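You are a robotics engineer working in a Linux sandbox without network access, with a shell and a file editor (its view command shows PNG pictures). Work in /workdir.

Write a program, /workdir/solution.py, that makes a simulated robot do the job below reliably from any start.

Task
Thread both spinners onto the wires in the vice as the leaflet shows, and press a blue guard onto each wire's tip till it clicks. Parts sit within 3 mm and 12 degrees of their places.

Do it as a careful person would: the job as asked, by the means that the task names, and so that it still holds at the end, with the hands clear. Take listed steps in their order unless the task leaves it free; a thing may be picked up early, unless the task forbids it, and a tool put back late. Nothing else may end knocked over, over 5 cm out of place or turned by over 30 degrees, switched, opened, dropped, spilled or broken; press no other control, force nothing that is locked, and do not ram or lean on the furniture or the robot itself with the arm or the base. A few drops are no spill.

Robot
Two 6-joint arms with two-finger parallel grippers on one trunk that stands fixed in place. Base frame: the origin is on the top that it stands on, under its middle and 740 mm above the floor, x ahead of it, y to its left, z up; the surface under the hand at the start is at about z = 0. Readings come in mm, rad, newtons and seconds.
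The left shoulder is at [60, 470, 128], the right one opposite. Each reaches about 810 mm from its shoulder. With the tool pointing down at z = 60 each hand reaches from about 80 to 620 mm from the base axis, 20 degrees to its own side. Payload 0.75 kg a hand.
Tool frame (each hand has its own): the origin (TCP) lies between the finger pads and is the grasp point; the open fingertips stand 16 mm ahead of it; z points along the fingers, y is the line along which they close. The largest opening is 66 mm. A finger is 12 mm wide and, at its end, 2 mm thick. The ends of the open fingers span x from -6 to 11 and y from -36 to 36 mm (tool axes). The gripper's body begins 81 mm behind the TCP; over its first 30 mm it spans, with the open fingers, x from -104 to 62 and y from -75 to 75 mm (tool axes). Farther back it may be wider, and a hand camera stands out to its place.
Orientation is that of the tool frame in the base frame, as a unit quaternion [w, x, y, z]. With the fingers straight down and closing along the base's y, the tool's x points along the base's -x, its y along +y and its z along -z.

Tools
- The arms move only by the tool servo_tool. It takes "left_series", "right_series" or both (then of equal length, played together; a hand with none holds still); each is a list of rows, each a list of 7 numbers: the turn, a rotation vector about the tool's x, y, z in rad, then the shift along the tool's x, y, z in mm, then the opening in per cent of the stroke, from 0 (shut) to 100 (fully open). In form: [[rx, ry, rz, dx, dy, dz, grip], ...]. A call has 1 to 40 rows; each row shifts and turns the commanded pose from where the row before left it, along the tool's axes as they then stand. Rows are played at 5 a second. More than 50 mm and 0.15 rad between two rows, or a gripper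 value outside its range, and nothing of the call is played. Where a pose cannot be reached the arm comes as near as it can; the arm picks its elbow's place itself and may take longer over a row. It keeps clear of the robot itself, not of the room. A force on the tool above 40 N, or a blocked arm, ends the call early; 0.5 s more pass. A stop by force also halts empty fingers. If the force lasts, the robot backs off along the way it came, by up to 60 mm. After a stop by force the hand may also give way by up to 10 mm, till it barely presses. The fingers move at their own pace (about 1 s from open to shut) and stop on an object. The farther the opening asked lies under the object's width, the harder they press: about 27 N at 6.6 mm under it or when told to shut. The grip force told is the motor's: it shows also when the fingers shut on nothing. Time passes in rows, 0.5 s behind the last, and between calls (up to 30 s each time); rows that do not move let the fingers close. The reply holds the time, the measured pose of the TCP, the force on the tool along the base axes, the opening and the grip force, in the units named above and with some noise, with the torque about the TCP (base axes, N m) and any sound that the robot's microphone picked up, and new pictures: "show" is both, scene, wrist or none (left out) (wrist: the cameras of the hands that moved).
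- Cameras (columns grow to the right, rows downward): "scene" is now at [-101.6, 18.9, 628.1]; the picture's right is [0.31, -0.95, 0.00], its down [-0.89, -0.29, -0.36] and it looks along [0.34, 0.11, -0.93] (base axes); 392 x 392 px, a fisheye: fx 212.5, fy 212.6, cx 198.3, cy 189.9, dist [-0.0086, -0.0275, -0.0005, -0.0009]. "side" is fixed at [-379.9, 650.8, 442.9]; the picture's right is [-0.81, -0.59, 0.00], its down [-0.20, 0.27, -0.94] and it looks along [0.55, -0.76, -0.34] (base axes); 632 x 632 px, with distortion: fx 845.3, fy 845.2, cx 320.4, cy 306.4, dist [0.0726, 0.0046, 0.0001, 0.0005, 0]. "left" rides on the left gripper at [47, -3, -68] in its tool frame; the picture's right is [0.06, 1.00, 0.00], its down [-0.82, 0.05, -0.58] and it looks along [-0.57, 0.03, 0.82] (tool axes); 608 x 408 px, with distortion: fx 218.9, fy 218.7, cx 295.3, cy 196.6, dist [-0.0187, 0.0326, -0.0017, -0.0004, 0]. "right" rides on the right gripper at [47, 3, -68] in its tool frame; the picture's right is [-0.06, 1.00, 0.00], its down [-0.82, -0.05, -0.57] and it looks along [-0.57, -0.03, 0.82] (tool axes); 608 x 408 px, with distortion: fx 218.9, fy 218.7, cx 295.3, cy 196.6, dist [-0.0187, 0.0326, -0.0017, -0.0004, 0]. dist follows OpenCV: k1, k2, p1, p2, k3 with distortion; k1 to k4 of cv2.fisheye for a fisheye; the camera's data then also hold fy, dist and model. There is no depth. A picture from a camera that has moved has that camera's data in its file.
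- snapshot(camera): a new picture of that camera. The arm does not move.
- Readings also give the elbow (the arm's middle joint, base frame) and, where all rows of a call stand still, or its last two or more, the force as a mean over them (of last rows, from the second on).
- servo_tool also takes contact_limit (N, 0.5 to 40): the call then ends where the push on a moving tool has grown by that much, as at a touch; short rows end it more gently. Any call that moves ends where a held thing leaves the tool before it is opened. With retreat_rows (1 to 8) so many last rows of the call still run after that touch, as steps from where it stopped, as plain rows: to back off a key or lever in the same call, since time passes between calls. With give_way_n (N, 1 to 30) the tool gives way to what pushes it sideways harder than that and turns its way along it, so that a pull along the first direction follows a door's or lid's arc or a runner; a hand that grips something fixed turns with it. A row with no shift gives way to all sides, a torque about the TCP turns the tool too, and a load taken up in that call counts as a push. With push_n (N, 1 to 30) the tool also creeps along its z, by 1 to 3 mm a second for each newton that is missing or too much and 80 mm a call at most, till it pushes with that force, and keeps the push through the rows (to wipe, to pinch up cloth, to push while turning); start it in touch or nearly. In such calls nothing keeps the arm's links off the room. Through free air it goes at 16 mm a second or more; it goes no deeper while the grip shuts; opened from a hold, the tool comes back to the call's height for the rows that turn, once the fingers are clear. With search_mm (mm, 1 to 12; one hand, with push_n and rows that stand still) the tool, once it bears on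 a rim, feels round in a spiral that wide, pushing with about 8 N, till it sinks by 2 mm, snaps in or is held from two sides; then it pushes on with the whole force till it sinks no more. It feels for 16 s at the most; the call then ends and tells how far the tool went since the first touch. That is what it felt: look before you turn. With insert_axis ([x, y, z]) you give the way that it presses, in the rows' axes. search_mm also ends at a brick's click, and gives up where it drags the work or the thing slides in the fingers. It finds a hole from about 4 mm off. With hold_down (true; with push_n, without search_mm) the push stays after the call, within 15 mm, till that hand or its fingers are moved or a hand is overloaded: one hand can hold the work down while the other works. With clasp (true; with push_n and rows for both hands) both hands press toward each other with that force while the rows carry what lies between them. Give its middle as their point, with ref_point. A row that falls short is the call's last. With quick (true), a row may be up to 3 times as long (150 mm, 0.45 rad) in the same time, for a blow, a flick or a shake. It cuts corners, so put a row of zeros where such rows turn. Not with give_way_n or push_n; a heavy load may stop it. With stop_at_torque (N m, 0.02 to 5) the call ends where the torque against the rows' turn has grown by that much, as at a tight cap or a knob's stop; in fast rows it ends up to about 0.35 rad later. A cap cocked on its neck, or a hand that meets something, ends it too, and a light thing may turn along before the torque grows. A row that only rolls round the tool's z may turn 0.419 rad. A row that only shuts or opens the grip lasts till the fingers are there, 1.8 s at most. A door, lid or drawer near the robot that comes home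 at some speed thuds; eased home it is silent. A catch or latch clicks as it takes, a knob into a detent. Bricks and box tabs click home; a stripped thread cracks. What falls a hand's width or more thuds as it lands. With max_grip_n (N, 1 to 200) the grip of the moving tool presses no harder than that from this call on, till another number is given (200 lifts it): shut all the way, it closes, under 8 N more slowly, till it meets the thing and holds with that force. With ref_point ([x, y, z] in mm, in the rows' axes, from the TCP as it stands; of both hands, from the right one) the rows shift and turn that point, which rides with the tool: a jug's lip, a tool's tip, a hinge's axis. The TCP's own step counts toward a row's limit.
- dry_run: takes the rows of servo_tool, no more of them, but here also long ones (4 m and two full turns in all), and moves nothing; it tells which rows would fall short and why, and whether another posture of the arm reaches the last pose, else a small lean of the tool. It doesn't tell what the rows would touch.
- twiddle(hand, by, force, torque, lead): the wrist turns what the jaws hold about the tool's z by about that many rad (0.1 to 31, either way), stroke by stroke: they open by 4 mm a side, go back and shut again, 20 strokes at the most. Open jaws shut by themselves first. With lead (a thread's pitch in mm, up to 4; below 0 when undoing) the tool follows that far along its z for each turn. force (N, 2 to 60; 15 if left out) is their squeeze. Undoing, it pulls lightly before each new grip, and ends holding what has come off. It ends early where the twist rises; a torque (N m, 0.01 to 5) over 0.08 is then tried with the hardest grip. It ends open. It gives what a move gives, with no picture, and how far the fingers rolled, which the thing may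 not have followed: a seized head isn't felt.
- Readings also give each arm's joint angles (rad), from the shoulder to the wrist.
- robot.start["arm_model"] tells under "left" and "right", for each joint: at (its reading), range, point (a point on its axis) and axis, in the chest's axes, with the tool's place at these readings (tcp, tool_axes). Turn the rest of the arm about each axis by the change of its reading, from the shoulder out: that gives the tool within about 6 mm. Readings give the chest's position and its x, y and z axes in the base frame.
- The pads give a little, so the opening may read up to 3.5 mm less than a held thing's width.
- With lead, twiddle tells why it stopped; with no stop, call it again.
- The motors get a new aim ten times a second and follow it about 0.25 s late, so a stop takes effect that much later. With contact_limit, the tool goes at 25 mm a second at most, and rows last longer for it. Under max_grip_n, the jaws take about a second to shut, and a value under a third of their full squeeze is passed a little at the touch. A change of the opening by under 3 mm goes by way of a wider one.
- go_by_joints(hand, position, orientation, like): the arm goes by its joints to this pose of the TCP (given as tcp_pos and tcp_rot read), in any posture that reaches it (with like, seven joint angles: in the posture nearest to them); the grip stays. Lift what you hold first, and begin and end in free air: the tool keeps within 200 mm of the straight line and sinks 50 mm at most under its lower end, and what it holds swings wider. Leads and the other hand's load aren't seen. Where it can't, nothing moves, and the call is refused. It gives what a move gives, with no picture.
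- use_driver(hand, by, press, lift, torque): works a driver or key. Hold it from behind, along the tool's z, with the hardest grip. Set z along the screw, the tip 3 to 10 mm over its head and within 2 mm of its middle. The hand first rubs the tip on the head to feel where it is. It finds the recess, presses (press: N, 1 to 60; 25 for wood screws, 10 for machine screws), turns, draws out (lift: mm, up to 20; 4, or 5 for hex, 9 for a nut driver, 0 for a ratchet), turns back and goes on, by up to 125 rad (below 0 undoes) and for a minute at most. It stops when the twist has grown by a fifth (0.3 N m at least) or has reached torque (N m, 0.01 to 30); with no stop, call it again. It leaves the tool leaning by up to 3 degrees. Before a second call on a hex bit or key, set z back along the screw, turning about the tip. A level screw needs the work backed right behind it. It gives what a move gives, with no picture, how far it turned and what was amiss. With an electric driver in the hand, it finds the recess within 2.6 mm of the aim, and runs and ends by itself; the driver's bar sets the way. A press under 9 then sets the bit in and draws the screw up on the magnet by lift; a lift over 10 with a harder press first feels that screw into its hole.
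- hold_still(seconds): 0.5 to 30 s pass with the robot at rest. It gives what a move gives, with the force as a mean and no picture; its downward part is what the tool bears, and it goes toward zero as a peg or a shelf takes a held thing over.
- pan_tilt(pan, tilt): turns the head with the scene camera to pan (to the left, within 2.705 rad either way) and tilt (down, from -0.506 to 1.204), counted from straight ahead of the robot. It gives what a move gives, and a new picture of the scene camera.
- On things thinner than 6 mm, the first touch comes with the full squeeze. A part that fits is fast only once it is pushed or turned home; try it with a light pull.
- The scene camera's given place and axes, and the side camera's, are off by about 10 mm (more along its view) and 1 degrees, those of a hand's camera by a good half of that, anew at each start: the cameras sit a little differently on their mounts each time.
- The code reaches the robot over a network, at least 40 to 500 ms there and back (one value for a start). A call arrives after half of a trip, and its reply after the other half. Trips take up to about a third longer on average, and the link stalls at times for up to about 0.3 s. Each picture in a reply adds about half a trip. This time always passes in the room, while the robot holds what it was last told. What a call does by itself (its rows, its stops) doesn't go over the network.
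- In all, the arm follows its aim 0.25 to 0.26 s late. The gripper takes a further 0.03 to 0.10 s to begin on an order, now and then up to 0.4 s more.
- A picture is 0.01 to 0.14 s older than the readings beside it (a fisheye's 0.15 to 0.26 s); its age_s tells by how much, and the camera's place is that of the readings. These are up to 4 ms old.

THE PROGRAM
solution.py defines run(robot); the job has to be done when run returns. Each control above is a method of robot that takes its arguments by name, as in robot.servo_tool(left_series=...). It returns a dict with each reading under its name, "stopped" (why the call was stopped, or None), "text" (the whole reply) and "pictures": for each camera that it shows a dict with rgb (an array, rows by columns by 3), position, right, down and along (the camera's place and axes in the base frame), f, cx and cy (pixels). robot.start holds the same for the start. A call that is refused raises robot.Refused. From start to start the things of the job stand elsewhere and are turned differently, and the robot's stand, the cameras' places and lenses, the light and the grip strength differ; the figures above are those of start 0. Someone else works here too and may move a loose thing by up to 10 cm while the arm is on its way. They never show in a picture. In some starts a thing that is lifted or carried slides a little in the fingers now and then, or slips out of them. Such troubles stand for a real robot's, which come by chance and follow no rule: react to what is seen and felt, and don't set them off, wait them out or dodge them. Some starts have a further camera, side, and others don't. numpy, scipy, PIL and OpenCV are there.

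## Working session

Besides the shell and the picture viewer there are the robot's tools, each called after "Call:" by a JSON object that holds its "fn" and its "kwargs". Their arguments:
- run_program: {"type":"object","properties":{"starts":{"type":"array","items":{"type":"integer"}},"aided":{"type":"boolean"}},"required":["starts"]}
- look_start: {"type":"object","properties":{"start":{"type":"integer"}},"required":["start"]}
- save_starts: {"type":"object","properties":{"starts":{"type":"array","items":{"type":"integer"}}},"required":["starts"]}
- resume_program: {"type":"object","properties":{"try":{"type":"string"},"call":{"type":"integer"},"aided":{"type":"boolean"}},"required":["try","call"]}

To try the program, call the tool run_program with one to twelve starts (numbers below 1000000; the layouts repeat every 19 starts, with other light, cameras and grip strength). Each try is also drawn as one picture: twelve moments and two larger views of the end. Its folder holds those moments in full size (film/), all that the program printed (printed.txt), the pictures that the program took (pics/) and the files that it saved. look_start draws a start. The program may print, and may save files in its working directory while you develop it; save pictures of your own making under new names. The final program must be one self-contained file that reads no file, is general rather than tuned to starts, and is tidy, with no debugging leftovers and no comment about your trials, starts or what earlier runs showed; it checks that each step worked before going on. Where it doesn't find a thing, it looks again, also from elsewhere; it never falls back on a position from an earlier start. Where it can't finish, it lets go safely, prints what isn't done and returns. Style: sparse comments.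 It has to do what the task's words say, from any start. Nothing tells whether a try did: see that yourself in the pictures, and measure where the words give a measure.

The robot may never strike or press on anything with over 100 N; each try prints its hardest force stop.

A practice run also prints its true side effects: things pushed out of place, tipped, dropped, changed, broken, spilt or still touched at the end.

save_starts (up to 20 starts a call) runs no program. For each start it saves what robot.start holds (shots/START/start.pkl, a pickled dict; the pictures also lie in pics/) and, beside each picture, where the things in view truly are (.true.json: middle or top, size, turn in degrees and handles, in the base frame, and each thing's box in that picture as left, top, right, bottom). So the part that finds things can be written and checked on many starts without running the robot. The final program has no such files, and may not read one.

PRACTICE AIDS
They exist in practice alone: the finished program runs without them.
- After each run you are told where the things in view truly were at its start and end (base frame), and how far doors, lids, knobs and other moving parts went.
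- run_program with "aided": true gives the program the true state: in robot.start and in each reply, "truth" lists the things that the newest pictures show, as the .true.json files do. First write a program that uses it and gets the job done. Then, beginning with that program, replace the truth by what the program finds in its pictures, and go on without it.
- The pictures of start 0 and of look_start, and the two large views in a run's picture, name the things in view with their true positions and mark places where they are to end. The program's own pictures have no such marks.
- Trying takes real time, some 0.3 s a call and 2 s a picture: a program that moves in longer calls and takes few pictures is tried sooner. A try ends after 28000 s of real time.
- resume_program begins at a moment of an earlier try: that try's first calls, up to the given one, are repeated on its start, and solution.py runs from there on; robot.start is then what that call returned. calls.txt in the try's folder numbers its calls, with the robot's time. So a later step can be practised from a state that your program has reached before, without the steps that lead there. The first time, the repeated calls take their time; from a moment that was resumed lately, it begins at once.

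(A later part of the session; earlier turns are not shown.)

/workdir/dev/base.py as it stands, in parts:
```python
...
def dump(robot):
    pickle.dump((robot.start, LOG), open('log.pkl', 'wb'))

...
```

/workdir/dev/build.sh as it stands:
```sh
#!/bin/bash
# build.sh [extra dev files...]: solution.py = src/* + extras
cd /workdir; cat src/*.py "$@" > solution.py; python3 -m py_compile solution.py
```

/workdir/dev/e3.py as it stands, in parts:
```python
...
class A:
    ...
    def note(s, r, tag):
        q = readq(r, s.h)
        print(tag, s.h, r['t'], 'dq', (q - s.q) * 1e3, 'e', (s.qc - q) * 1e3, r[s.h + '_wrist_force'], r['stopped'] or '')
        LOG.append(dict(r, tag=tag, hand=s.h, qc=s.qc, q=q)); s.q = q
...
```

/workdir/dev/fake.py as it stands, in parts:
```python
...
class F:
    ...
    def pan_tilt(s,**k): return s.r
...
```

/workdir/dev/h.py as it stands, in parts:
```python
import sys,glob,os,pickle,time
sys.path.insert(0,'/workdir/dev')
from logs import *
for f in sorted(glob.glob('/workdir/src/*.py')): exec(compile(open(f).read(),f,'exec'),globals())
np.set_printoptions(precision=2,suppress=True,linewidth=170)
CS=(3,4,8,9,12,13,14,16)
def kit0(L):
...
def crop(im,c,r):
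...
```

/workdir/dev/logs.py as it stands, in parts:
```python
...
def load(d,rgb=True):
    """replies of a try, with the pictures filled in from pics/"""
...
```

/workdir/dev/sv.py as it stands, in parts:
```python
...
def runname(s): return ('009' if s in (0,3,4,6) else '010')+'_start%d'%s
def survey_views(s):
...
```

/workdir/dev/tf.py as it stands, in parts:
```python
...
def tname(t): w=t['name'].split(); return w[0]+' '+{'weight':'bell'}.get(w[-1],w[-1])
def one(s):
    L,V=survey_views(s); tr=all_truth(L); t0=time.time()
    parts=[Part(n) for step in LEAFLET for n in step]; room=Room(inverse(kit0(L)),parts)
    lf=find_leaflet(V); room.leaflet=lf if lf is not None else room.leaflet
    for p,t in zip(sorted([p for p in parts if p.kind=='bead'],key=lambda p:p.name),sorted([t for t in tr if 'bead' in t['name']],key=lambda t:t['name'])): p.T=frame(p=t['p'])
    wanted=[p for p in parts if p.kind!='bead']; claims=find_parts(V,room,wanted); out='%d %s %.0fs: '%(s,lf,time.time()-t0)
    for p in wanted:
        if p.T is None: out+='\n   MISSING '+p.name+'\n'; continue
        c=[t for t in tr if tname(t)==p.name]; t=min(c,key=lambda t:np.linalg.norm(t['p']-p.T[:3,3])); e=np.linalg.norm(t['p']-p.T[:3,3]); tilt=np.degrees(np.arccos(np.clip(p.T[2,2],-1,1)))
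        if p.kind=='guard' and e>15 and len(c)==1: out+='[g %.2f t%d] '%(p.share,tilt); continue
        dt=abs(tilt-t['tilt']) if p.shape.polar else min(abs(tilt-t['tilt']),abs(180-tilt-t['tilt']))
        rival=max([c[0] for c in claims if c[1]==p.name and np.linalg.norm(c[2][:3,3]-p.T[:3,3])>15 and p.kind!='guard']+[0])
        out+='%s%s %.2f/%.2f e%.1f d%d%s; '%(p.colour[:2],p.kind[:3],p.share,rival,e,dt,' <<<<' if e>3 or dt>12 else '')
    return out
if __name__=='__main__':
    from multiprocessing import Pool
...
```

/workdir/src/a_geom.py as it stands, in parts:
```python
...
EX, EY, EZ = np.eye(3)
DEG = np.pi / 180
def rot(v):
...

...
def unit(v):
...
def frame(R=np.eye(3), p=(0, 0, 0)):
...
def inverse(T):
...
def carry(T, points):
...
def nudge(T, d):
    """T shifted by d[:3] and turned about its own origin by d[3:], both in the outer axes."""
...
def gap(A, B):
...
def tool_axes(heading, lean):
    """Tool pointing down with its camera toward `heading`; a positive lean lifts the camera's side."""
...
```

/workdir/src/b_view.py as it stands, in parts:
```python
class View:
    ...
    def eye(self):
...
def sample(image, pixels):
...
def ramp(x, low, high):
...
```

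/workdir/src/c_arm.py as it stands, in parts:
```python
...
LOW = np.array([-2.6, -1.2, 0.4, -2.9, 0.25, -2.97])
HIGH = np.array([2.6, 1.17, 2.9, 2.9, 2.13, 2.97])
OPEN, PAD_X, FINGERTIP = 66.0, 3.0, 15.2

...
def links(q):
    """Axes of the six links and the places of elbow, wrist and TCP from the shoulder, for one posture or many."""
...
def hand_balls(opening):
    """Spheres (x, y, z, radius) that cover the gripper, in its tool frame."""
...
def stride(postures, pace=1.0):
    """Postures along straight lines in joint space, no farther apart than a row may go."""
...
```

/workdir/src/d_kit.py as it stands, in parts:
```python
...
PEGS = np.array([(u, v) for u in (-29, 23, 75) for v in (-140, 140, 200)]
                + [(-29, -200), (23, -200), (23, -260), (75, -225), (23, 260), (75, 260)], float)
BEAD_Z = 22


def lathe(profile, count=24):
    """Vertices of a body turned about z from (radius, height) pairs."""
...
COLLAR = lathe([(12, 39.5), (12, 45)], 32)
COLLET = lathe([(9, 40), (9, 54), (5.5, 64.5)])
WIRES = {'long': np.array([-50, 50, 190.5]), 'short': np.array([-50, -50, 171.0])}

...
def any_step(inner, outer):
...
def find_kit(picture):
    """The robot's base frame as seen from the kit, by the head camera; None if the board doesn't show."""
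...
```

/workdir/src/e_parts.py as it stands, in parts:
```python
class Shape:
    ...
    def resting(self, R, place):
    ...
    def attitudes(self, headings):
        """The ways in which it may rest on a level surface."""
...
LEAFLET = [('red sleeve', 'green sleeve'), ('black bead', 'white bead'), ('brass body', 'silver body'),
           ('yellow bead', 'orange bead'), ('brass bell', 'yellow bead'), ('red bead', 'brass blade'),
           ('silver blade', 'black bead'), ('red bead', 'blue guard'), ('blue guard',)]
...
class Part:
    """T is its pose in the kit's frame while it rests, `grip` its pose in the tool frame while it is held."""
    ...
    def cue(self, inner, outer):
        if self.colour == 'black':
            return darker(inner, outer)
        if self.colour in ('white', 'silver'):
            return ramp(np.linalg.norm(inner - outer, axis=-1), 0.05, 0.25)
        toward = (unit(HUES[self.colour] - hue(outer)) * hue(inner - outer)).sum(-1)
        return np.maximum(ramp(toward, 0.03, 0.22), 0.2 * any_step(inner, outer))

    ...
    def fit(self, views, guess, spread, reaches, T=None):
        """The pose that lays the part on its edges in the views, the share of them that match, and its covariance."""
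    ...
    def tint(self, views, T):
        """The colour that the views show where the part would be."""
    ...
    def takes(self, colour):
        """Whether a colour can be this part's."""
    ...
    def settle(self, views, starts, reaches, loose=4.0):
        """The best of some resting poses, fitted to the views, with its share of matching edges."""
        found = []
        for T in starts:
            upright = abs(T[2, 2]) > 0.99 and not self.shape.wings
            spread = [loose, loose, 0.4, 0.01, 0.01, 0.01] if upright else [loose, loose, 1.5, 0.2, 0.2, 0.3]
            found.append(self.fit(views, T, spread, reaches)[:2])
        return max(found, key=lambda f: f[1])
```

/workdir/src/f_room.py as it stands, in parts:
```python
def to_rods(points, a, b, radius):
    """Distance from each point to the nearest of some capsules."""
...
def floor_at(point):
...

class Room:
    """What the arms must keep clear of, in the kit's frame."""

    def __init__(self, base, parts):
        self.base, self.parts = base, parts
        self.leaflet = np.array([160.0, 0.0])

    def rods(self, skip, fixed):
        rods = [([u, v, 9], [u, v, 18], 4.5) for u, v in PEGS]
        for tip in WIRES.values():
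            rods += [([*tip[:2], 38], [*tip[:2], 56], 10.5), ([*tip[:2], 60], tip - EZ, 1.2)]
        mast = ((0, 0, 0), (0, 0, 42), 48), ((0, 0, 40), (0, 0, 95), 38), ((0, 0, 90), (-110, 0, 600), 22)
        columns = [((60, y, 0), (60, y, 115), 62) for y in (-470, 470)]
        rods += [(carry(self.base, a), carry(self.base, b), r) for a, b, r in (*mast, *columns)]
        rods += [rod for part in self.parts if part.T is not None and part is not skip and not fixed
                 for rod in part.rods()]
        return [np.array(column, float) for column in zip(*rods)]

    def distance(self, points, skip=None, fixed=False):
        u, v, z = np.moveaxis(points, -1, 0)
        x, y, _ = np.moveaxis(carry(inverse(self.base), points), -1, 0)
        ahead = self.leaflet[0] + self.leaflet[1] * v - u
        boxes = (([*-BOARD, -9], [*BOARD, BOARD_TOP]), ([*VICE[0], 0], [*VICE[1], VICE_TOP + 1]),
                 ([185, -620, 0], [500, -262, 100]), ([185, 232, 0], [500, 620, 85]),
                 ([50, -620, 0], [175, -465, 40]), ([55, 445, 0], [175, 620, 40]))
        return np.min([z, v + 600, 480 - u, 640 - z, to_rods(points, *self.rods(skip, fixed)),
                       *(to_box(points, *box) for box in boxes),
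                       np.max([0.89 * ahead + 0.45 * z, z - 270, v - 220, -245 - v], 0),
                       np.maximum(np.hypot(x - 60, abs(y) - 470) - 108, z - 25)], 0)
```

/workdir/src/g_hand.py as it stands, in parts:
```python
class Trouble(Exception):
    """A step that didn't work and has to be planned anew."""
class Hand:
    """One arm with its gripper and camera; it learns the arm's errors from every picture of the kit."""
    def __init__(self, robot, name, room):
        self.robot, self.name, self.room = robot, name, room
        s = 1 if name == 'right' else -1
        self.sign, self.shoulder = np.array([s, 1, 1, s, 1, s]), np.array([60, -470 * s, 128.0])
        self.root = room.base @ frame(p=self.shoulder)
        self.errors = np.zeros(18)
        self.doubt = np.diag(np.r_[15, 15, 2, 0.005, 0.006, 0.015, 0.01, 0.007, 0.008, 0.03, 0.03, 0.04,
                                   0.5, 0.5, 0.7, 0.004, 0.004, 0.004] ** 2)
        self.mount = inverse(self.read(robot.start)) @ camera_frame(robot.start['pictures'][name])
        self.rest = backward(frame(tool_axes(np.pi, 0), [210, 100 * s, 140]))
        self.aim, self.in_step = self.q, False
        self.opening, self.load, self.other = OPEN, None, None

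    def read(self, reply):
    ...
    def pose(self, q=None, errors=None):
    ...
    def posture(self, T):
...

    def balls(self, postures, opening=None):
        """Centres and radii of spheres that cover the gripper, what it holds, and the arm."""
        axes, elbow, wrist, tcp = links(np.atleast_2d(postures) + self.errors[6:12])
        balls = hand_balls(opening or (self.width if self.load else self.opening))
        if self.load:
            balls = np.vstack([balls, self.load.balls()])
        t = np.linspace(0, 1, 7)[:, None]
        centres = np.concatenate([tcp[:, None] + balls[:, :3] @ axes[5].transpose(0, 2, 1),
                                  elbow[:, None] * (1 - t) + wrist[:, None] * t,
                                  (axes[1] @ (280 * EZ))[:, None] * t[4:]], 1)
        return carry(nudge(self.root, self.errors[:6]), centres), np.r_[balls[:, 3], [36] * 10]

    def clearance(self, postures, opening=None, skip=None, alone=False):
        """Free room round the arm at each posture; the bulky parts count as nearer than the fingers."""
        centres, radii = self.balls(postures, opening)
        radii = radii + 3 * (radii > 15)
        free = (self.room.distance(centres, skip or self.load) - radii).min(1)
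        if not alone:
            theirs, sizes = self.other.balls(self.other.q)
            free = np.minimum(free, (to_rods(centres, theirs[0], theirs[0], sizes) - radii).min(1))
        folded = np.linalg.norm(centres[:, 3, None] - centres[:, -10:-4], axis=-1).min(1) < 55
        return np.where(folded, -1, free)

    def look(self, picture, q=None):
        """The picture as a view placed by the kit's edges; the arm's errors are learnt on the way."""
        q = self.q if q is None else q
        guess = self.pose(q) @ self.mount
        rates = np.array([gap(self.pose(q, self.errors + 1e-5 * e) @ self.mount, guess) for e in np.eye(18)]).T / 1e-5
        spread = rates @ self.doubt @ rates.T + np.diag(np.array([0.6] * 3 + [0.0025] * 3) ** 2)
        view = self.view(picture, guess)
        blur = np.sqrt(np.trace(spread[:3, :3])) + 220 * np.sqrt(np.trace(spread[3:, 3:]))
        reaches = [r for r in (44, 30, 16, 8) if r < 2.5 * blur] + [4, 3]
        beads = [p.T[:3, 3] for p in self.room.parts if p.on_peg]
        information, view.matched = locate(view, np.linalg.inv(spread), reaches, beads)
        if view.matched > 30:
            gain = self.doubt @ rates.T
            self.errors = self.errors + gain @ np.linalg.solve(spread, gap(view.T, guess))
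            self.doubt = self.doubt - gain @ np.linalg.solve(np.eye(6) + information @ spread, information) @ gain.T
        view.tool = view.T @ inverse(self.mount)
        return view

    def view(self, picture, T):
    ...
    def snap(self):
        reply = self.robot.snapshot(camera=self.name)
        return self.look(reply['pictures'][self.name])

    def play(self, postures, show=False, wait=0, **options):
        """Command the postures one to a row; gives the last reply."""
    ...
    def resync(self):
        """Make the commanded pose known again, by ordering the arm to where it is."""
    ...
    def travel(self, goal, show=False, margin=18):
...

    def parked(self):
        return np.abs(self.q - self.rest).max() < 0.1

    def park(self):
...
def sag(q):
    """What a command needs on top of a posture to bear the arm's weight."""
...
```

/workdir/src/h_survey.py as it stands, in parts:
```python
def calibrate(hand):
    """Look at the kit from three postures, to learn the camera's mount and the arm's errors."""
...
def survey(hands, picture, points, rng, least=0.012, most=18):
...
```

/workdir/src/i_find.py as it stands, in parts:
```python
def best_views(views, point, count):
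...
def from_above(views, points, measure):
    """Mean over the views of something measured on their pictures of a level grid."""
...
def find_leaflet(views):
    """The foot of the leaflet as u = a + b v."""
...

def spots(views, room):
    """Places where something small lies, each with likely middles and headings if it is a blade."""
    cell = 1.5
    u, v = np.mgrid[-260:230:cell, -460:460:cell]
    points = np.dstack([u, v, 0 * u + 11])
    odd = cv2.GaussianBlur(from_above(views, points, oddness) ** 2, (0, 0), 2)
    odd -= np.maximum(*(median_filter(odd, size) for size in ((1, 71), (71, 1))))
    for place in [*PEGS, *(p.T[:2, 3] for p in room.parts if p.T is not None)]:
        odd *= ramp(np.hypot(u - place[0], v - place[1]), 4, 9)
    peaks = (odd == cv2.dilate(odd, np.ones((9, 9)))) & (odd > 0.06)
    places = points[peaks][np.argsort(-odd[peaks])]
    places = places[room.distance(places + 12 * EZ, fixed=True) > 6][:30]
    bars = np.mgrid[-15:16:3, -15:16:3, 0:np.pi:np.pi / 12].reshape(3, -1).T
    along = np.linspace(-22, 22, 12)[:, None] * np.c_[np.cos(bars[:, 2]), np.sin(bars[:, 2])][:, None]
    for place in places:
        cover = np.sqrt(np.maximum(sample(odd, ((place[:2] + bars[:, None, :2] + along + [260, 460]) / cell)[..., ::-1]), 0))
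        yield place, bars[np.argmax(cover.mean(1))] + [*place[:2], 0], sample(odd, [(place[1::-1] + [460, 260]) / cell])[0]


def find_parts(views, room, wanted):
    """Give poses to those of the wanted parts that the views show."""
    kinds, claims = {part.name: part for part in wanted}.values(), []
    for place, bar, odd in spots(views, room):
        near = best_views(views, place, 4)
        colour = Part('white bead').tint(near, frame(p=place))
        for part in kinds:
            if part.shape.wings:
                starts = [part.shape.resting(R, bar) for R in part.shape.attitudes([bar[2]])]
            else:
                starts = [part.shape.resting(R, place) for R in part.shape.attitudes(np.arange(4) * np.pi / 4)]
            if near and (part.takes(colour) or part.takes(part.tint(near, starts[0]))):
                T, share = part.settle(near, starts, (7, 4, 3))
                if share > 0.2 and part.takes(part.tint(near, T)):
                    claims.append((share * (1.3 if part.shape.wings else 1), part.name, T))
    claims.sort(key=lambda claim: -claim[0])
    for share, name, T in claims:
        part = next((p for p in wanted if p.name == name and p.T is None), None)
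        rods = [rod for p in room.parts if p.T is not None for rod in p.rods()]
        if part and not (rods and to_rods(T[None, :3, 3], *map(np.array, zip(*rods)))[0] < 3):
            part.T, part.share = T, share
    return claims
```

```bash
cd /workdir; python3 - <<'E'
s=open('/workdir/src/i_find.py').read()
a=s.index("def spots(views, room):")
s=s[:a]+'''def spots(views, room):
    """Places where something small lies, each with how plain it is and the best middle and heading for a blade."""
    cell, corner = 1.5, np.array([-260, -460])
    u, v = np.mgrid[corner[0]:230:cell, corner[1]:460:cell]
    points = np.dstack([u, v, 0 * u + 11])
    odd = cv2.GaussianBlur(from_above(views, points, oddness) ** 2, (0, 0), 2)
    odd -= np.maximum(*(median_filter(odd, size) for size in ((1, 71), (71, 1))))
    for place in [*PEGS, *(p.T[:2, 3] for p in room.parts if p.T is not None)]:
        odd *= ramp(np.hypot(u - place[0], v - place[1]), 4, 9)
    peaks = (odd == cv2.dilate(odd, np.ones((9, 9)))) & (odd > 0.1)
    peaks &= (u < room.leaflet[0] + room.leaflet[1] * v - 7) | (abs(v + 12) > 245)
    bars = np.mgrid[-15:16:3, -15:16:3, 0:np.pi:np.pi / 12].reshape(3, -1).T
    along = np.linspace(-22, 22, 12)[:, None] * np.c_[np.cos(bars[:, 2]), np.sin(bars[:, 2])][:, None]
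    for place, plain in sorted(zip(points[peaks], odd[peaks]), key=lambda peak: -peak[1])[:40]:
        if room.distance(place + 12 * EZ, fixed=True) > 4:
            cover = sample(odd, ((place[:2] + bars[:, None, :2] + along - corner) / cell)[..., ::-1])
            yield place, plain, bars[np.argmax(np.sqrt(np.maximum(cover, 0)).mean(1))] + [*place[:2], 0]


def award(claims, room, wanted):
    """Give each wanted part the best pose claimed for its name where no other part lies."""
    for _, name, T in sorted(claims, key=lambda claim: -claim[0]):
        part = next((p for p in wanted if p.name == name and p.T is None), None)
        rods = [rod for p in room.parts if p.T is not None for rod in p.rods()]
        if part and not (rods and to_rods(T[None, :3, 3], *map(np.array, zip(*rods)))[0] < 4):
            part.T = T


def find_beads(views, room, wanted):
    beads, claims = [part for part in wanted if part.kind == 'bead' and part.T is None], []
    for u, v in PEGS:
        place = frame(p=[u, v, BEAD_Z])
        near = best_views(views, place[:3, 3], 4)
        for part in {part.name: part for part in beads}.values():
            if near and part.takes(part.tint(near, place)):
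                share = part.fit(near, place, [1, 1, 0.3, 0.01, 0.01, 0.01], (4, 3))[1]
                claims += [(share, part.name, place)] * int(share > 0.42)
    award(claims, room, beads)
    for part in beads:
        part.on_peg = part.T is not None


def find_parts(views, room, wanted):
    find_beads(views, room, wanted)
    kinds, claims = {part.name: part for part in wanted if part.T is None}.values(), []
    for place, plain, bar in spots(views, room):
        near = best_views(views, place, 4)
        colour = Part('white bead').tint(near, frame(p=place))
        for part in kinds:
            shape = part.shape
            middle, headings = (bar, bar[2:]) if shape.wings else (place, np.arange(4) * np.pi / 4)
            starts = [shape.resting(R, middle) for R in shape.attitudes(headings)]
            if near and (part.takes(colour) or part.takes(part.tint(near, starts[0]))):
                T, share = part.settle(near, starts, (7, 4, 3))
                if share > 0.33 and share + plain > 0.56 and part.takes(part.tint(near, T)):
                    claims.append((share + min(plain, 0.25) + 0.2 * shape.wings, part.name, T))
    award(claims, room, wanted)
'''
open('/workdir/src/i_find.py','w').write(s)
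s=open('/workdir/src/e_parts.py').read()
s=s.replace("""        if self.colour in ('white', 'silver'):
""","""        if self.colour == 'white':
            return np.maximum(ramp((inner - outer)[..., 2], 0.03, 0.2), 0.3 * any_step(inner, outer))
        if self.colour == 'silver':
""")
s=s.replace("""            found.append(self.fit(views, T, spread, reaches)[:2])
        return max(found, key=lambda f: f[1])""","""            T, share, _ = self.fit(views, T, spread, reaches)
            if upright and loose > 2:
                T, share, _ = self.fit(views, T, spread, reaches)
            found.append((T, share + 0.03 * (upright and T[2, 2] > 0)))
        return max(found, key=lambda f: f[1])""")
open('/workdir/src/e_parts.py','w').write(s)
s=open('/workdir/dev/tf.py').read()
a=s.index("    for p,t in zip"); b=s.index("if __name__")
s=s[:a]+'''    wanted=parts; find_parts(V,room,wanted); out='%d %s %.0fs: '%(s,lf,time.time()-t0)
    for p in wanted:
        if p.T is None: out+='MISSING '+p.name+' '; continue
        c=[t for t in tr if tname(t)==p.name]; t=min(c,key=lambda t:np.linalg.norm(t['p']-p.T[:3,3])); e=np.linalg.norm(t['p']-p.T[:3,3]); tilt=np.degrees(np.arccos(np.clip(p.T[2,2],-1,1)))
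        if p.kind=='guard' and e>15 and len(c)==1: out+='[g %s t%d] '%(p.T[:2,3].round(),tilt); continue
        dt=abs(tilt-t['tilt']) if p.shape.polar else min(abs(tilt-t['tilt']),abs(180-tilt-t['tilt']))
        if e>2 or dt>8: out+='%s e%.1f d%d; '%(p.name,e,dt)
        if p.kind=='blade' and tilt>8: out+='<roll %d pitch %d> '%(np.degrees(np.arctan2(p.T[2,1],p.T[2,2])),np.degrees(np.arcsin(p.T[2,0])))
    pickle.dump((room.base,room.leaflet,[(p.name,p.T,p.on_peg) for p in parts]),open('/workdir/data/found%d.pkl'%s,'wb'))
    return out
'''+s[b:]
open('/workdir/dev/tf.py','w').write(s)
E
export OMP_NUM_THREADS=1 OPENBLAS_NUM_THREADS=1; python3 -m dev.tf
```

```text
0 [198.    -0.03] 26s: MISSING white bead <roll 87 pitch 0> 
1 [212.     0.04] 23s: [g [155. 111.] t0] 
2 [189.     0.03] 24s: [g [148. 121.] t0] 
3 [209.     0.03] 20s: [g [  38. -350.] t0] 
4 [175.     0.05] 19s: <roll 97 pitch 0> [g [ 98. -26.] t0] 
5 [215.    -0.02] 16s: [g [167.  97.] t0] 
6 [209.     0.02] 18s: 
8 [212.     0.01] 19s: brass body e2.1 d1; [g [ 144. -128.] t0] 
9 [206.     0.04] 20s: [g [  27. -344.] t0] blue guard e0.8 d8; 
12 [192.   0.] 20s: 
13 [204.    -0.05] 20s: [g [135. 118.] t0] blue guard e1.0 d9; 
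14 [180.     0.02] 19s: <roll 25 pitch -6> <roll 18 pitch 13> [g [ 15. -20.] t0] 
16 [205.     0.02] 18s: <roll -30 pitch 10> [g [ -59. -154.] t0] 
18 [206.   0.] 20s: brass body e2.0 d0; <roll 84 pitch 3> [g [115. -23.] t0] 
```

```bash
cd /workdir; cat > dev/tmp.py <<'E'
from dev.tf import *
for s in SS:
    L,V=survey_views(s); o={}
    for nm,(u,v) in (('white',(23,140)),('black',(23,200)),('black2',(23,260)),('yel',(75,140)),('peg',(23,-140)),('peg2',(23,-200))):
        P=frame(p=[u,v,22]); near=best_views(V,P[:3,3],4)
        o[nm]=[round(float(Part(c+' bead').fit(near,P,[1,1,.3,.01,.01,.01],(4,3))[1]),2) for c in ('white','black','yellow')]
    print(s,*o.items())
E
python3 -m dev.tmp
```

```text
0 ('white', [0.4, 0.13, 0.18]) ('black', [0.33, 0.7, 0.32]) ('black2', [0.26, 0.52, 0.2]) ('yel', [0.35, 0.47, 0.68]) ('peg', [0.07, 0.11, 0.06]) ('peg2', [0.09, 0.04, 0.02])
1 ('white', [0.51, 0.2, 0.25]) ('black', [0.26, 0.65, 0.24]) ('black2', [0.21, 0.53, 0.17]) ('yel', [0.34, 0.51, 0.68]) ('peg', [0.08, 0.11, 0.08]) ('peg2', [0.1, 0.04, 0.03])
2 ('white', [0.74, 0.21, 0.35]) ('black', [0.3, 0.7, 0.24]) ('black2', [0.31, 0.71, 0.26]) ('yel', [0.32, 0.29, 0.61]) ('peg', [0.09, 0.04, 0.03]) ('peg2', [0.11, 0.05, 0.03])
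3 ('white', [0.5, 0.16, 0.25]) ('black', [0.31, 0.7, 0.27]) ('black2', [0.29, 0.64, 0.24]) ('yel', [0.29, 0.44, 0.62]) ('peg', [0.12, 0.1, 0.07]) ('peg2', [0.11, 0.09, 0.07])
4 ('white', [0.55, 0.22, 0.28]) ('black', [0.33, 0.7, 0.29]) ('black2', [0.26, 0.66, 0.21]) ('yel', [0.33, 0.47, 0.66]) ('peg', [0.09, 0.09, 0.07]) ('peg2', [0.15, 0.09, 0.08])
5 ('white', [0.56, 0.15, 0.24]) ('black', [0.23, 0.6, 0.2]) ('black2', [0.3, 0.57, 0.22]) ('yel', [0.34, 0.46, 0.63]) ('peg', [0.08, 0.09, 0.07]) ('peg2', [0.1, 0.07, 0.05])
6 ('white', [0.59, 0.17, 0.25]) ('black', [0.36, 0.75, 0.35]) ('black2', [0.28, 0.58, 0.27]) ('yel', [0.36, 0.52, 0.68]) ('peg', [0.08, 0.07, 0.05]) ('peg2', [0.11, 0.15, 0.07])
8 ('white', [0.43, 0.11, 0.21]) ('black', [0.24, 0.65, 0.22]) ('black2', [0.29, 0.58, 0.2]) ('yel', [0.32, 0.48, 0.69]) ('peg', [0.09, 0.06, 0.05]) ('peg2', [0.12, 0.07, 0.07])
9 ('white', [0.56, 0.11, 0.26]) ('black', [0.29, 0.66, 0.25]) ('black2', [0.24, 0.63, 0.21]) ('yel', [0.39, 0.5, 0.69]) ('peg', [0.1, 0.09, 0.08]) ('peg2', [0.1, 0.07, 0.04])
12 ('white', [0.65, 0.19, 0.3]) ('black', [0.26, 0.64, 0.22]) ('black2', [0.29, 0.67, 0.26]) ('yel', [0.32, 0.46, 0.67]) ('peg', [0.08, 0.08, 0.07]) ('peg2', [0.1, 0.04, 0.03])
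13 ('white', [0.66, 0.15, 0.26]) ('black', [0.25, 0.59, 0.23]) ('black2', [0.27, 0.59, 0.22]) ('yel', [0.34, 0.34, 0.52]) ('peg', [0.07, 0.06, 0.05]) ('peg2', [0.07, 0.06, 0.05])
14 ('white', [0.52, 0.15, 0.22]) ('black', [0.27, 0.59, 0.23]) ('black2', [0.29, 0.52, 0.21]) ('yel', [0.26, 0.36, 0.51]) ('peg', [0.08, 0.06, 0.04]) ('peg2', [0.1, 0.04, 0.02])
16 ('white', [0.48, 0.24, 0.28]) ('black', [0.32, 0.71, 0.3]) ('black2', [0.35, 0.64, 0.27]) ('yel', [0.34, 0.49, 0.7]) ('peg', [0.08, 0.12, 0.09]) ('peg2', [0.12, 0.1, 0.06])
18 ('white', [0.55, 0.18, 0.28]) ('black', [0.26, 0.63, 0.31]) ('black2', [0.25, 0.56, 0.24]) ('yel', [0.27, 0.44, 0.59]) ('peg', [0.1, 0.05, 0.04]) ('peg2', [0.13, 0.09, 0.08])
```

```bash
cd /workdir; sed -i 's/int(share > 0.42)/int(share > 0.28)/' src/i_find.py
python3 - <<'E'
from dev.logs import *
import collections
for d in ('008_start3','005_start1','004_start1'):
    try: L=load(d,False)
    except Exception as e: print(d,e); continue
    for nm in ('snapshot','servo_tool','hold_still'):
        r=[r for r in L if r['name']==nm]
        if r: print(d,nm,[k for k in r[0] if k not in ('truth',)], r[0]['text'][:900] if nm=='servo_tool' else '')
    break
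E
grep -n "snapshot" -r dev/*.py | head -3
```

```text
008_start3 servo_tool ['stopped', 'text', 't', 'left_tcp_pos', 'left_tcp_rot', 'left_wrist_force', 'left_mean force', 'left_moment', 'left_width', 'left_finger_force', 'left_joint angles', 'left_elbow', 'right_tcp_pos', 'right_tcp_rot', 'right_wrist_force', 'right_mean force', 'right_moment', 'right_width', 'right_finger_force', 'right_joint angles', 'right_elbow', "right joints allow a turn about the tool's z of", 'chest position', 'chest axes', 'head pan, tilt', 'pictures', 'name', 'kw', 'n', 'note'] t: 5.2
left_tcp_pos: [270.8, 358.5, 256.6]
left_tcp_rot: [-0.006, 0.001, 1.0, 0.003]
left_wrist_force: [3.7, -1.9, 2.4]
left_mean force: [2.95, -2.52, 2.51]
left_moment: [0.0, -0.04, 0.05]
left_width: 65.5
left_finger_force: 0.1
left_joint angles: [0.487, -0.384, 0.0, 1.862, 0.0, 1.679, 0.483]
left_elbow: [11.7, 500.1, 427.1]
right_tcp_pos: [270.8, -358.7, 256.4]
right_tcp_rot: [-0.007, 0.0, 1.0, -0.004]
right_wrist_force: [2.4, 2.4, 2.2]
right_mean force: [2.95, 2.26, 2.02]
right_moment: [-0.03, -0.03, -0.04]
right_width: 66.0
right_finger_force: 0.1
right_joint angles: [0.485, -0.384, 0.0, 1.862, 0.002, 1.679, 0.485]
right_elbow: [9.8, -497.0, 426.8]
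right joints allow a turn about the tool's z of: [2.443, -3.491]
chest position: [-0.1, 0.0, 128.0]
chest axes: [[1.0, 0.0, 0.0], [0.0, 1.0, 0.0], [0.0, 0.0, 1.0]]
head pan, tilt: [0.002, 1.15]
```

```bash
cd /workdir; python3 - <<'E'
s=open('/workdir/src/f_room.py').read()
a=s.index("class Room:"); b=s.index("    def distance(")
s=s[:a]+'''class Wire:
    def __init__(self, name):
        self.name, self.tip, self.stack = name, WIRES[name], []

    def top(self):
        return COLLET_TOP + sum(2 * part.shape.half for part in self.stack)

    def at(self, z, R=np.eye(3)):
        return frame(R, [*self.tip[:2], z])

    def rods(self):
        return [(self.at(60)[:3, 3], self.tip - EZ, 1.2)]


class Room:
    """What the arms must keep clear of, in the kit's frame."""

    def __init__(self, base, parts):
        self.base, self.parts, self.wires = base, parts, [Wire(name) for name in WIRES]
        self.leaflet = np.array([160.0, 0.0])

    def rods(self, skip, fixed):
        rods = [([u, v, 9], [u, v, 13], 4.5) for u, v in PEGS] + [([u, v, 9], [u, v, 25], 1) for u, v in PEGS]
        rods += [([u, v, 38], [u, v, 56], 10.5) for u, v, _ in WIRES.values()]
        mast = ((0, 0, 0), (0, 0, 42), 48), ((0, 0, 40), (0, 0, 95), 38), ((0, 0, 90), (-110, 0, 600), 22)
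        columns = [((60, y, 0), (60, y, 115), 62) for y in (-470, 470)]
        rods += [(carry(self.base, a), carry(self.base, b), r) for a, b, r in (*mast, *columns)]
        things = self.wires + [part for part in self.parts if part.T is not None and not fixed]
        rods += [rod for thing in things if thing not in skip for rod in thing.rods()]
        return [np.array(column, float) for column in zip(*rods)]

'''+s[b:].replace("skip=None","skip=()")
open('/workdir/src/f_room.py','w').write(s)
s=open('/workdir/src/d_kit.py').read()
s=s.replace("""BEAD_Z = 22
""","BEAD_Z, COLLET_TOP = 22, 64.5\n").replace("COLLET = lathe([(9, 40), (9, 54), (5.5, 64.5)])\n","")
open('/workdir/src/d_kit.py','w').write(s)
s=open('/workdir/src/g_hand.py').read()
s=s.replace('''    def balls(self, postures, opening=None):
        """Centres and radii of spheres that cover the gripper, what it holds, and the arm."""
        axes, elbow, wrist, tcp = links(np.atleast_2d(postures) + self.errors[6:12])
        balls = hand_balls(opening or (self.width if self.load else self.opening))
        if self.load:
            balls = np.vstack([balls, self.load.balls()])
''','''    def balls(self, postures, opening=None):
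        """Centres and radii of spheres that cover the gripper, what it holds, and the arm."""
        axes, elbow, wrist, tcp = links(np.atleast_2d(postures) + self.errors[6:12])
        balls = hand_balls(opening or max(self.width, self.opening))
        if self.load and not opening:
            balls = np.vstack([balls, self.load.balls()])
''')
s=s.replace("opening=None, skip=None, alone=False","opening=None, skip=(), alone=False").replace("skip or self.load)","skip)")
s=s.replace("""        view.tool = view.T @ inverse(self.mount)
""","""        view.tool = view.T @ inverse(self.mount)
        view.slack = self.pose(q) @ inverse(view.tool)
""")
s=s.replace("""        reply = self.robot.snapshot(camera=self.name)
        return self.look(reply['pictures'][self.name])
""","""        return self.look(self.play([], show=True)['pictures'][self.name])
""")
s=s.replace('''    def parked(self):''','''    def reachable(self, T):
        q = self.posture(T)
        if q is None:
            raise Trouble('out of reach of the %s arm' % self.name)
        return q

    def approach(self, target, up, tolerance, tries=7, stroke=16):
        """Come down onto a pose, again and again, till the command allows for the joints' friction."""
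        goal = self.reachable(target)
        way = goal - self.reachable(frame(p=stroke * up) @ target)
        idle, sense = abs(way) < 0.004, np.where(way < 0, -1, 1)
        if np.abs(goal - self.goal).max() > 0.03 or np.any(sense * self.drag < 0):
            self.lag = sense * FRICTION
        self.goal, self.drag = goal, sense * FRICTION
        for attempt in range(tries):
            end = goal + sag(goal) + self.lag
            top = end - sense * np.maximum(abs(way), 0.012) - 2 * self.drag
            self.play([*stride([self.aim, (self.aim + top) / 2, top])[1:], top, (top + end) / 2, end], wait=1)
            miss = (self.pose() - target)[:3, 3]
            note('approach', self.name, miss, 1e3 * self.lag)
            if np.linalg.norm(miss - (miss @ up) * up) < tolerance and abs(miss @ up) < 2 + tolerance:
                break
            self.lag = self.lag + (0.7 if attempt else 1) * np.clip(goal - self.q, -0.025, 0.025)
        self.bias = np.where(idle, self.q - goal, self.lag)
        self.drag, self.taut = sense * FRICTION, ~idle

    def glide(self, shift, step=4.0, back=False, **options):
        """Go on in a straight line from where the last approach or glide ended; `back` if against its sense."""
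        start, count = self.pose(self.goal), int(np.linalg.norm(shift) / step) + 1
        path = [self.reachable(frame(p=shift * t) @ start) for t in np.linspace(0, 1, count + 1)[1 - back:]]
        self.goal = path[-1]
        return self.play([q + sag(q) + self.bias - 2 * back * self.drag * self.taut for q in path], **options)

    def grip(self, opening, **options):
        self.opening = opening
        return self.play([], wait=1, **options)

    def parked(self):''')
s=s.replace("""        self.opening, self.load, self.other = OPEN, None, None
""","""        self.goal, self.lag, self.bias, self.drag, self.taut = np.zeros((5, 6))
        self.opening, self.load, self.other = OPEN, None, None
""")
open('/workdir/src/g_hand.py','w').write(s)
s=open('/workdir/src/c_arm.py').read()
s=s.replace("OPEN, PAD_X, FINGERTIP = 66.0, 3.0, 15.2","FRICTION = np.array([4.5, 12, 11, 4.5, 4.5, 6]) / 1000\nOPEN, FINGERTIP, PINCH = 66.0, 15.2, np.array([3.2, 0, 11.5])")
open('/workdir/src/c_arm.py','w').write(s)
E
cat > src/j_plan.py <<'E'


FLIP = frame(rot(EX * np.pi))


class Grasp:
    """A way to take a resting part: the tool's pose, and the part's pose in the tool frame, right way up for the wire."""

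    def __init__(self, part, flip, heading, lean, roll):
        self.choice, self.lean, shape = (flip, heading, lean, roll), lean, part.shape
        T = part.T @ FLIP if flip else part.T
        if not shape.wings:
            across = unit(np.cross(EZ, T[:3, 2])) if abs(T[2, 2]) < 0.97 else unit(np.cross(T[:3, 2], EX))
            T = frame(np.array([np.cross(across, T[:3, 2]), across, T[:3, 2]]).T, T[:3, 3])
        held = tool_axes(heading, lean)
        R = T[:3, :3] @ rot(EX * roll) @ held
        self.width = 2 * (shape.vertices @ held[:, 1]).max()
        self.up = unit(EZ - R[2, 1] * R[:, 1])
        self.tool = frame(R, T[:3, 3] - R @ PINCH)
        tips = carry(self.tool, [(x, y * (self.width / 2 + 7), FINGERTIP) for x in (-1.6, 8.3) for y in (-1, 0, 1)])
        self.short = max(0, *(floor_at(tip) + 1.5 - tip[2] for tip in tips))
        self.tool[:3, 3] += self.short * self.up
        self.grip = frame(held.T, carry(inverse(self.tool), T[:3, 3]) * [1, 0, 1])
        self.hover = (carry(T, shape.pieces[0]) @ self.up).max() - (tips @ self.up).min() - self.short + 3
        self.opening = min(self.width + 14, OPEN)

    def at(self, height):
        return frame(p=height * self.up) @ self.tool


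def grasps(part):
    headings = np.arange(0, 360, 90 if part.shape.wings else 15) * DEG
    for flip in (False, True)[:2 - part.shape.polar]:
        for heading in headings:
            rolls = (0, -0.2, 0.2, -0.4, 0.4) if part.shape.wings and abs(np.sin(heading)) < 0.5 else (0,)
            for roll in rolls:
                for lean in np.arange(-128, 129, 8) * DEG:
                    grasp = Grasp(part, flip, heading, lean, roll)
                    R = grasp.tool[:3, :3]
                    if R[2, 2] < -0.72 and abs(R[2, 1]) < (0.45 if part.shape.wings else 0.14) and grasp.short < 4.5:
                        yield grasp


def strain(postures):
    """A cost for coming near the joints' limits."""
    return (ramp(np.minimum(postures - LOW, HIGH - postures), 0.3, 0) ** 2).sum(-1).max()


def pick_cost(hand, part, grasp):
    postures = [hand.posture(grasp.at(height)) for height in (0, 5, grasp.hover, grasp.hover + 18, grasp.hover + 40)]
    if any(q is None for q in postures):
        return np.inf
    free = hand.clearance(postures, grasp.opening, [part], alone=True)
    if free[0] < 0.3 or free[1:].min() < 2.5:
        return np.inf
    R = grasp.tool[:3, :3]
    slant = np.arctan2(R[2, 0], -R[2, 2])
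    return (strain(np.array(postures)) + 2 * ramp(free[1], 6, 2.5) + 2 * ramp(free[2:].min(), 14, 2.5) ** 2
            + (slant - 0.2) ** 2 + 0.1 * grasp.short + 2 * abs(R[2, 1]) + 3 * abs(grasp.choice[3]) + 3 * (grasp.width > 30))


def thread_ways(hand, part, grip, width, wire):
    """Ways to bring a held part down a wire, as (cost, the part's axes, height of its middle when it is let go)."""
    shape, ways = part.shape, []
    seat = wire.tip[2] - 4 if part.kind == 'guard' else wire.top() + shape.half + (1 if shape.wings else 4)
    heights = np.r_[wire.tip[2] + shape.half + np.array([35, 4]), np.linspace(wire.tip[2] - shape.half - 6, seat, 12)]
    if part.kind == 'guard' or seat > heights[2]:
        heights = np.r_[heights[:2], seat]
    bulk = hand_balls(width)
    bulk = bulk[bulk[:, 1] == 0]
    for yaw in np.arange(90, 450, 180 if shape.wings else 15) * DEG:
        postures = []
        for z in heights:
            tool = wire.at(z, rot(EZ * yaw)) @ inverse(grip)
            q = hand.posture(tool)
            if q is None or (to_rods(carry(tool, bulk[:, :3]), *map(np.array, zip(*wire.rods()))) - bulk[:, 3]).min() < 8:
                break
            postures.append(q)
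        if len(postures) >= 3:
            free = hand.clearance(postures, width + 10, [wire, part, *wire.stack], alone=True)
            count = int(np.argmin(np.r_[free, 0] > 6))
            if count == len(heights) or count >= 3 and not shape.wings:
                fall = heights[count - 1] - seat
                cost = strain(np.array(postures[:count])) + ramp(free[:count].min(), 25, 6) ** 2 + (fall / 60) ** 2
                ways.append((cost, rot(EZ * yaw), heights[count - 1]))
    return sorted(ways, key=lambda way: way[0])


def choose(hands, part, wire):
    """The cheapest hand and grasp that take the part from where it lies onto the wire, with its cost."""
    best, onward = (np.inf, None, None), {}
    for grasp in grasps(part):
        for hand in hands:
            cost = pick_cost(hand, part, grasp)
            if cost < best[0]:
                key = hand, grasp.lean, part.shape.wings and grasp.choice[1] % np.pi
                if key not in onward:
                    ways = thread_ways(hand, part, grasp.grip, grasp.width, wire)
                    onward[key] = ways[0][0] + 0.5 * (grasp.lean - 0.35) ** 2 if ways else np.inf
                if cost + onward[key] < best[0]:
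                    best = cost + onward[key], hand, grasp
    return best
E
cat > dev/tp.py <<'E'
from dev.sv import *
import dev.h
dev.h.note=lambda *a:None
class R0:
    def __init__(s,L): s.start=L[0]
def setup(s):
    L=load(runname(s),False); base,lf,found=pickle.load(open('/workdir/data/found%d.pkl'%s,'rb'))
    parts=[Part(n) for step in LEAFLET for n in step]
    for p,(n,T,peg) in zip(parts,found): p.T,p.on_peg=(T,peg) if T is not None else (frame(p=[23,140,22]),True)
    room=Room(base,parts); room.leaflet=lf; hands=[Hand(R0(L),n,room) for n in ('right','left')]; hands[0].other,hands[1].other=hands[::-1]
    for h in hands: h.q=h.aim=h.rest
    return room,hands,parts
def one(s):
    room,hands,parts=setup(s); t0=time.time(); out='%d: '%s
    for i,p in enumerate(parts):
        wire=room.wires[i%2]; c,h,g=choose(hands,p,wire)
        if h is None: out+='NONE(%s %s) '%(p.name,p.T[:3,3].round())
        else:
            w=thread_ways(h,p,g.grip,g.width,wire)[0]
            out+='%s%d/%.0f%s '%(h.name[0],round(np.degrees(g.lean)),w[2]-wire.top()-p.shape.half,'' if c<1.5 else '(%s %.1f)'%(p.kind,c))
        p.T=wire.at(wire.top()+p.shape.half); wire.stack.append(p)
    return out+'%.0fs'%(time.time()-t0)
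if __name__=='__main__':
    from multiprocessing import Pool
    for o in Pool(2).imap(one,[int(a) for a in sys.argv[1:]] or SS): print(o)
E
export OMP_NUM_THREADS=1 OPENBLAS_NUM_THREADS=1; timeout 550 python3 -m dev.tp 0 9
```

```text
0: l16/31 r24/18 l16/20 r16/4 r16/4 r16/4 l16/4 l24/4 r16/4 r8/4 l16/4 NONE(brass blade [ 114. -140.    6.]) r0/1 l24/4 l16/4 l24/4 l8/5 38s
9: r80/40 r24/18 l16/20 r24/10 r16/4 r16/4 l16/4 r40/4 r16/4 r16/4 l16/4 r8/1 r16/1 l32/4 l16/4 r16/4 r56/5(guard 1.7) 32s
```

```bash
cd /workdir; cat > src/k_job.py <<'E'


def turned(R, spread):
    """Covariance of a pose whose spreads are given along the axes R."""
    both = np.kron(np.eye(2), R)
    return both @ np.diag(np.square(spread)) @ both.T


class Job:
    def __init__(self, robot):
        self.robot, self.rng = robot, np.random.default_rng(0)
        self.steps = [[Part(name) for name in step] for step in LEAFLET]
        self.parts = [part for step in self.steps for part in step]
        self.room, self.hands, self.views = None, [], []

    def prepare(self):
        base = find_kit(self.robot.pan_tilt(pan=0, tilt=1.15)['pictures']['scene'])
        self.room = Room(base, self.parts)
        self.hands = [Hand(self.robot, name, self.room) for name in ('right', 'left')]
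        self.hands[0].other, self.hands[1].other = self.hands[::-1]
        for hand in self.hands:
            hand.aim = hand.q + sag(hand.q)
            hand.resync()
        for hand in self.hands:
            hand.park()
        for hand in self.hands:
            calibrate(hand)
        self.room.base = nudge(self.hands[0].root, self.hands[0].errors[:6]) @ frame(p=-self.hands[0].shoulder)
        u, v = np.mgrid[-170:215:20, -380:381:20].reshape(2, -1)
        points = np.array([[a, b, floor_at(np.array([a, b])) + 8] for a, b in zip(u, v)], float)
        self.views = survey(self.hands, self.robot.start['pictures']['left'], points[points[:, 2] < 30], self.rng)
        leaflet = find_leaflet(self.views)
        if leaflet is not None:
            self.room.leaflet = leaflet - [2, 0]
        find_parts(self.views, self.room, self.parts)
        note('found', [(p.name, None if p.T is None else p.T[:3, 3]) for p in self.parts])

    def inspect(self, part, view):
        """Fit the resting part to a close picture."""
        if part.on_peg:
            T, share, _ = part.fit([view], part.T, [1, 1, 0.3, 0.01, 0.01, 0.01], (8, 4, 3))
        else:
            T, share = part.settle([view], [part.T], (8, 4, 3), 1.5)
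        note('inspect', part.name, share, gap(T, part.T), view.matched)
        if share < 0.3:
            raise Trouble('the %s is not where it was' % part.name)
        return T

    def pick(self, hand, part, grasp):
        if not hand.other.parked():
            hand.other.park()
        hand.opening = grasp.opening
        view = hand.travel(hand.reachable(grasp.at(grasp.hover + 40)), show=True)
        for _ in range(2):
            part.T = self.inspect(part, view)
            grasp, last = Grasp(part, *grasp.choice), grasp
            hand.approach(view.slack @ grasp.at(grasp.hover), grasp.up, 1.0)
            view = hand.snap()
            part.T = self.inspect(part, view)
            grasp = Grasp(part, *grasp.choice)
            miss = (grasp.tool - view.tool)[:3, 3]
            note('hover', miss)
            if np.linalg.norm(miss - (miss @ grasp.up) * grasp.up) < 1.5:
                break
        hand.glide((miss @ grasp.up) * grasp.up, wait=1)
        tool = inverse(view.slack) @ hand.pose()
        note('down', gap(tool, grasp.tool))
        hand.grip(0)
        note('shut', hand.width, grasp.width, gap(inverse(view.slack) @ hand.pose(), grasp.tool))
        part.grip = frame(grasp.grip[:3, :3], carry(inverse(tool), part.T[:3, 3]) * [1, 0, 1])
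        part.T, part.on_peg, hand.load = None, False, part
        hand.glide(grasp.up * 16, 3, back=True)
        hand.glide(grasp.up * (grasp.hover + 14), 10, back=True)

    def measure(self, part, view):
        """Where the held part is, from the holder's picture."""
        T, share, _ = part.fit([view], view.tool @ part.grip, turned(view.tool[:3, :3], [0.8, 0.3, 0.8, 0.03, 0.06, 0.03]), (8, 4, 3))
        note('held', part.name, share, gap(inverse(view.tool) @ T, part.grip), view.matched)
        part.grip = inverse(view.tool) @ T
        return T

    def thread(self, hand, part, wire):
        half, tip = part.shape.half, wire.tip[2]
        ways = thread_ways(hand, part, part.grip, hand.width, wire)
        if not ways:
            raise Trouble('no way onto the wire')
        _, R, low = ways[0]
        view = hand.travel(hand.reachable(wire.at(tip + half + 35, R) @ inverse(part.grip)), show=True)
        self.measure(part, view)
        for _ in range(4):
            hand.approach(view.slack @ wire.at(tip + half + 4, R) @ inverse(part.grip), EZ, 0.4)
            view = hand.snap()
            miss = carry(self.measure(part, view), -half * EZ) - wire.tip
            note('over tip', miss)
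            if np.linalg.norm(miss[:2]) < 0.6:
                break
        z = tip + half + miss[2]
        entry = max(low, tip + half - 12)
        reply = hand.glide((entry - z) * EZ, 2, show=True)
        view = hand.look(reply['pictures'][hand.name])
        note('entered', self.measure(part, view)[:3, 3] - wire.at(entry)[:3, 3], reply[hand.name + '_wrist_force'], reply.get('sound'))
        if low < entry - 1:
            reply = hand.glide((low - entry) * EZ, 5, show=True)
            view = hand.look(reply['pictures'][hand.name])
            note('low', self.measure(part, view)[:3, 3] - wire.at(low)[:3, 3], reply[hand.name + '_wrist_force'])
        hand.grip(min(hand.width + 14, OPEN))
        hand.load, part.grip = None, None
        reply = hand.glide((tip + 25 - low) * EZ, 8, back=True, show=True)
        view = hand.look(reply['pictures'][hand.name])
        part.T = wire.at(wire.top() + half, R)
        T, share, _ = part.fit([view], part.T, [1, 1, 3, 0.05, 0.05, 0.2], (8, 4, 3))
        note('on wire', share, gap(T, part.T))
        wire.stack.append(part)

    def place(self, part, wire):
        _, hand, grasp = choose(self.hands, part, wire)
        note('PLACE', part.name, wire.name, hand.name, np.degrees(grasp.choice[1:]))
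        self.pick(hand, part, grasp)
        self.thread(hand, part, wire)
E
cat > dev/spy.py <<'E'


import os, pickle, time
NOTES = open('notes.txt', 'w')
SPY = []


def note(*a):
    f = lambda x: np.array2string(np.asarray(x), precision=2, suppress_small=True, separator=' ', max_line_width=200) if isinstance(x, np.ndarray) else '%.2f' % x if isinstance(x, (float, np.floating)) else '[' + ' '.join(map(f, x)) + ']' if isinstance(x, (list, tuple)) else str(x)
    NOTES.write('%d t%.0f ' % (SPY[0].n - 1, SPY[0].t) + ' '.join(map(f, a)).replace('  ', ' ').replace('  ', ' ') + '\n'); NOTES.flush()


def keep(**kw):
    pickle.dump(dict(kw, n=SPY[0].n - 1), SPY[0].extra); SPY[0].extra.flush()


class Spy:
    def __init__(self, robot):
        self.robot, self.Refused, self.start = robot, robot.Refused, robot.start
        self.file = open('log.pkl', 'wb'); self.extra = open('extra.pkl', 'wb'); self.n = 0; self.t = 0; SPY.append(self)
        self.keep('start', {}, robot.start)

    def keep(self, name, kw, r):
        r = dict(r); pics = {}; self.t = r.get('t', self.t)
        for c, p in r.get('pictures', {}).items():
            pics[c] = dict(p, rgb=None, sum=int(np.asarray(p['rgb'], np.int64).sum()))
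        r['pictures'] = pics
        pickle.dump(dict(r, name=name, kw=kw, n=self.n), self.file); self.file.flush(); self.n += 1
        if r.get('stopped') or 'sound' in r.get('text', ''): note('!!', r.get('stopped'), [l for l in r['text'].split('\n') if 'sound' in l])

    def __getattr__(self, name):
        def call(**kw):
            r = getattr(self.robot, name)(**kw); self.keep(name, kw, r); return r
        return call
E
sed -i "s/^        view.slack = self.pose(q) @ inverse(view.tool)/&\n        keep(T=view.T, tool=view.tool, q=q, hand=self.name, width=self.width, matched=view.matched, load=self.load and (self.load.name, self.load.grip), sum=int(np.sum(picture['rgb'], dtype=np.int64)))/" src/g_hand.py
cat > dev/x1.py <<'E'


def run(robot):
    job = Job(Spy(robot))
    job.prepare()
    for step in job.steps[:3]:
        for part, wire in zip(step, job.room.wires):
            try:
                job.place(part, wire)
            except Trouble as e:
                note('TROUBLE', e); print(e); return
E
sed -i 's/^np.set_printoptions/note=lambda *a:None; keep=lambda **k:None\n&/' dev/h.py
dev/build.sh dev/spy.py dev/x1.py
```

```text
(no output)
```

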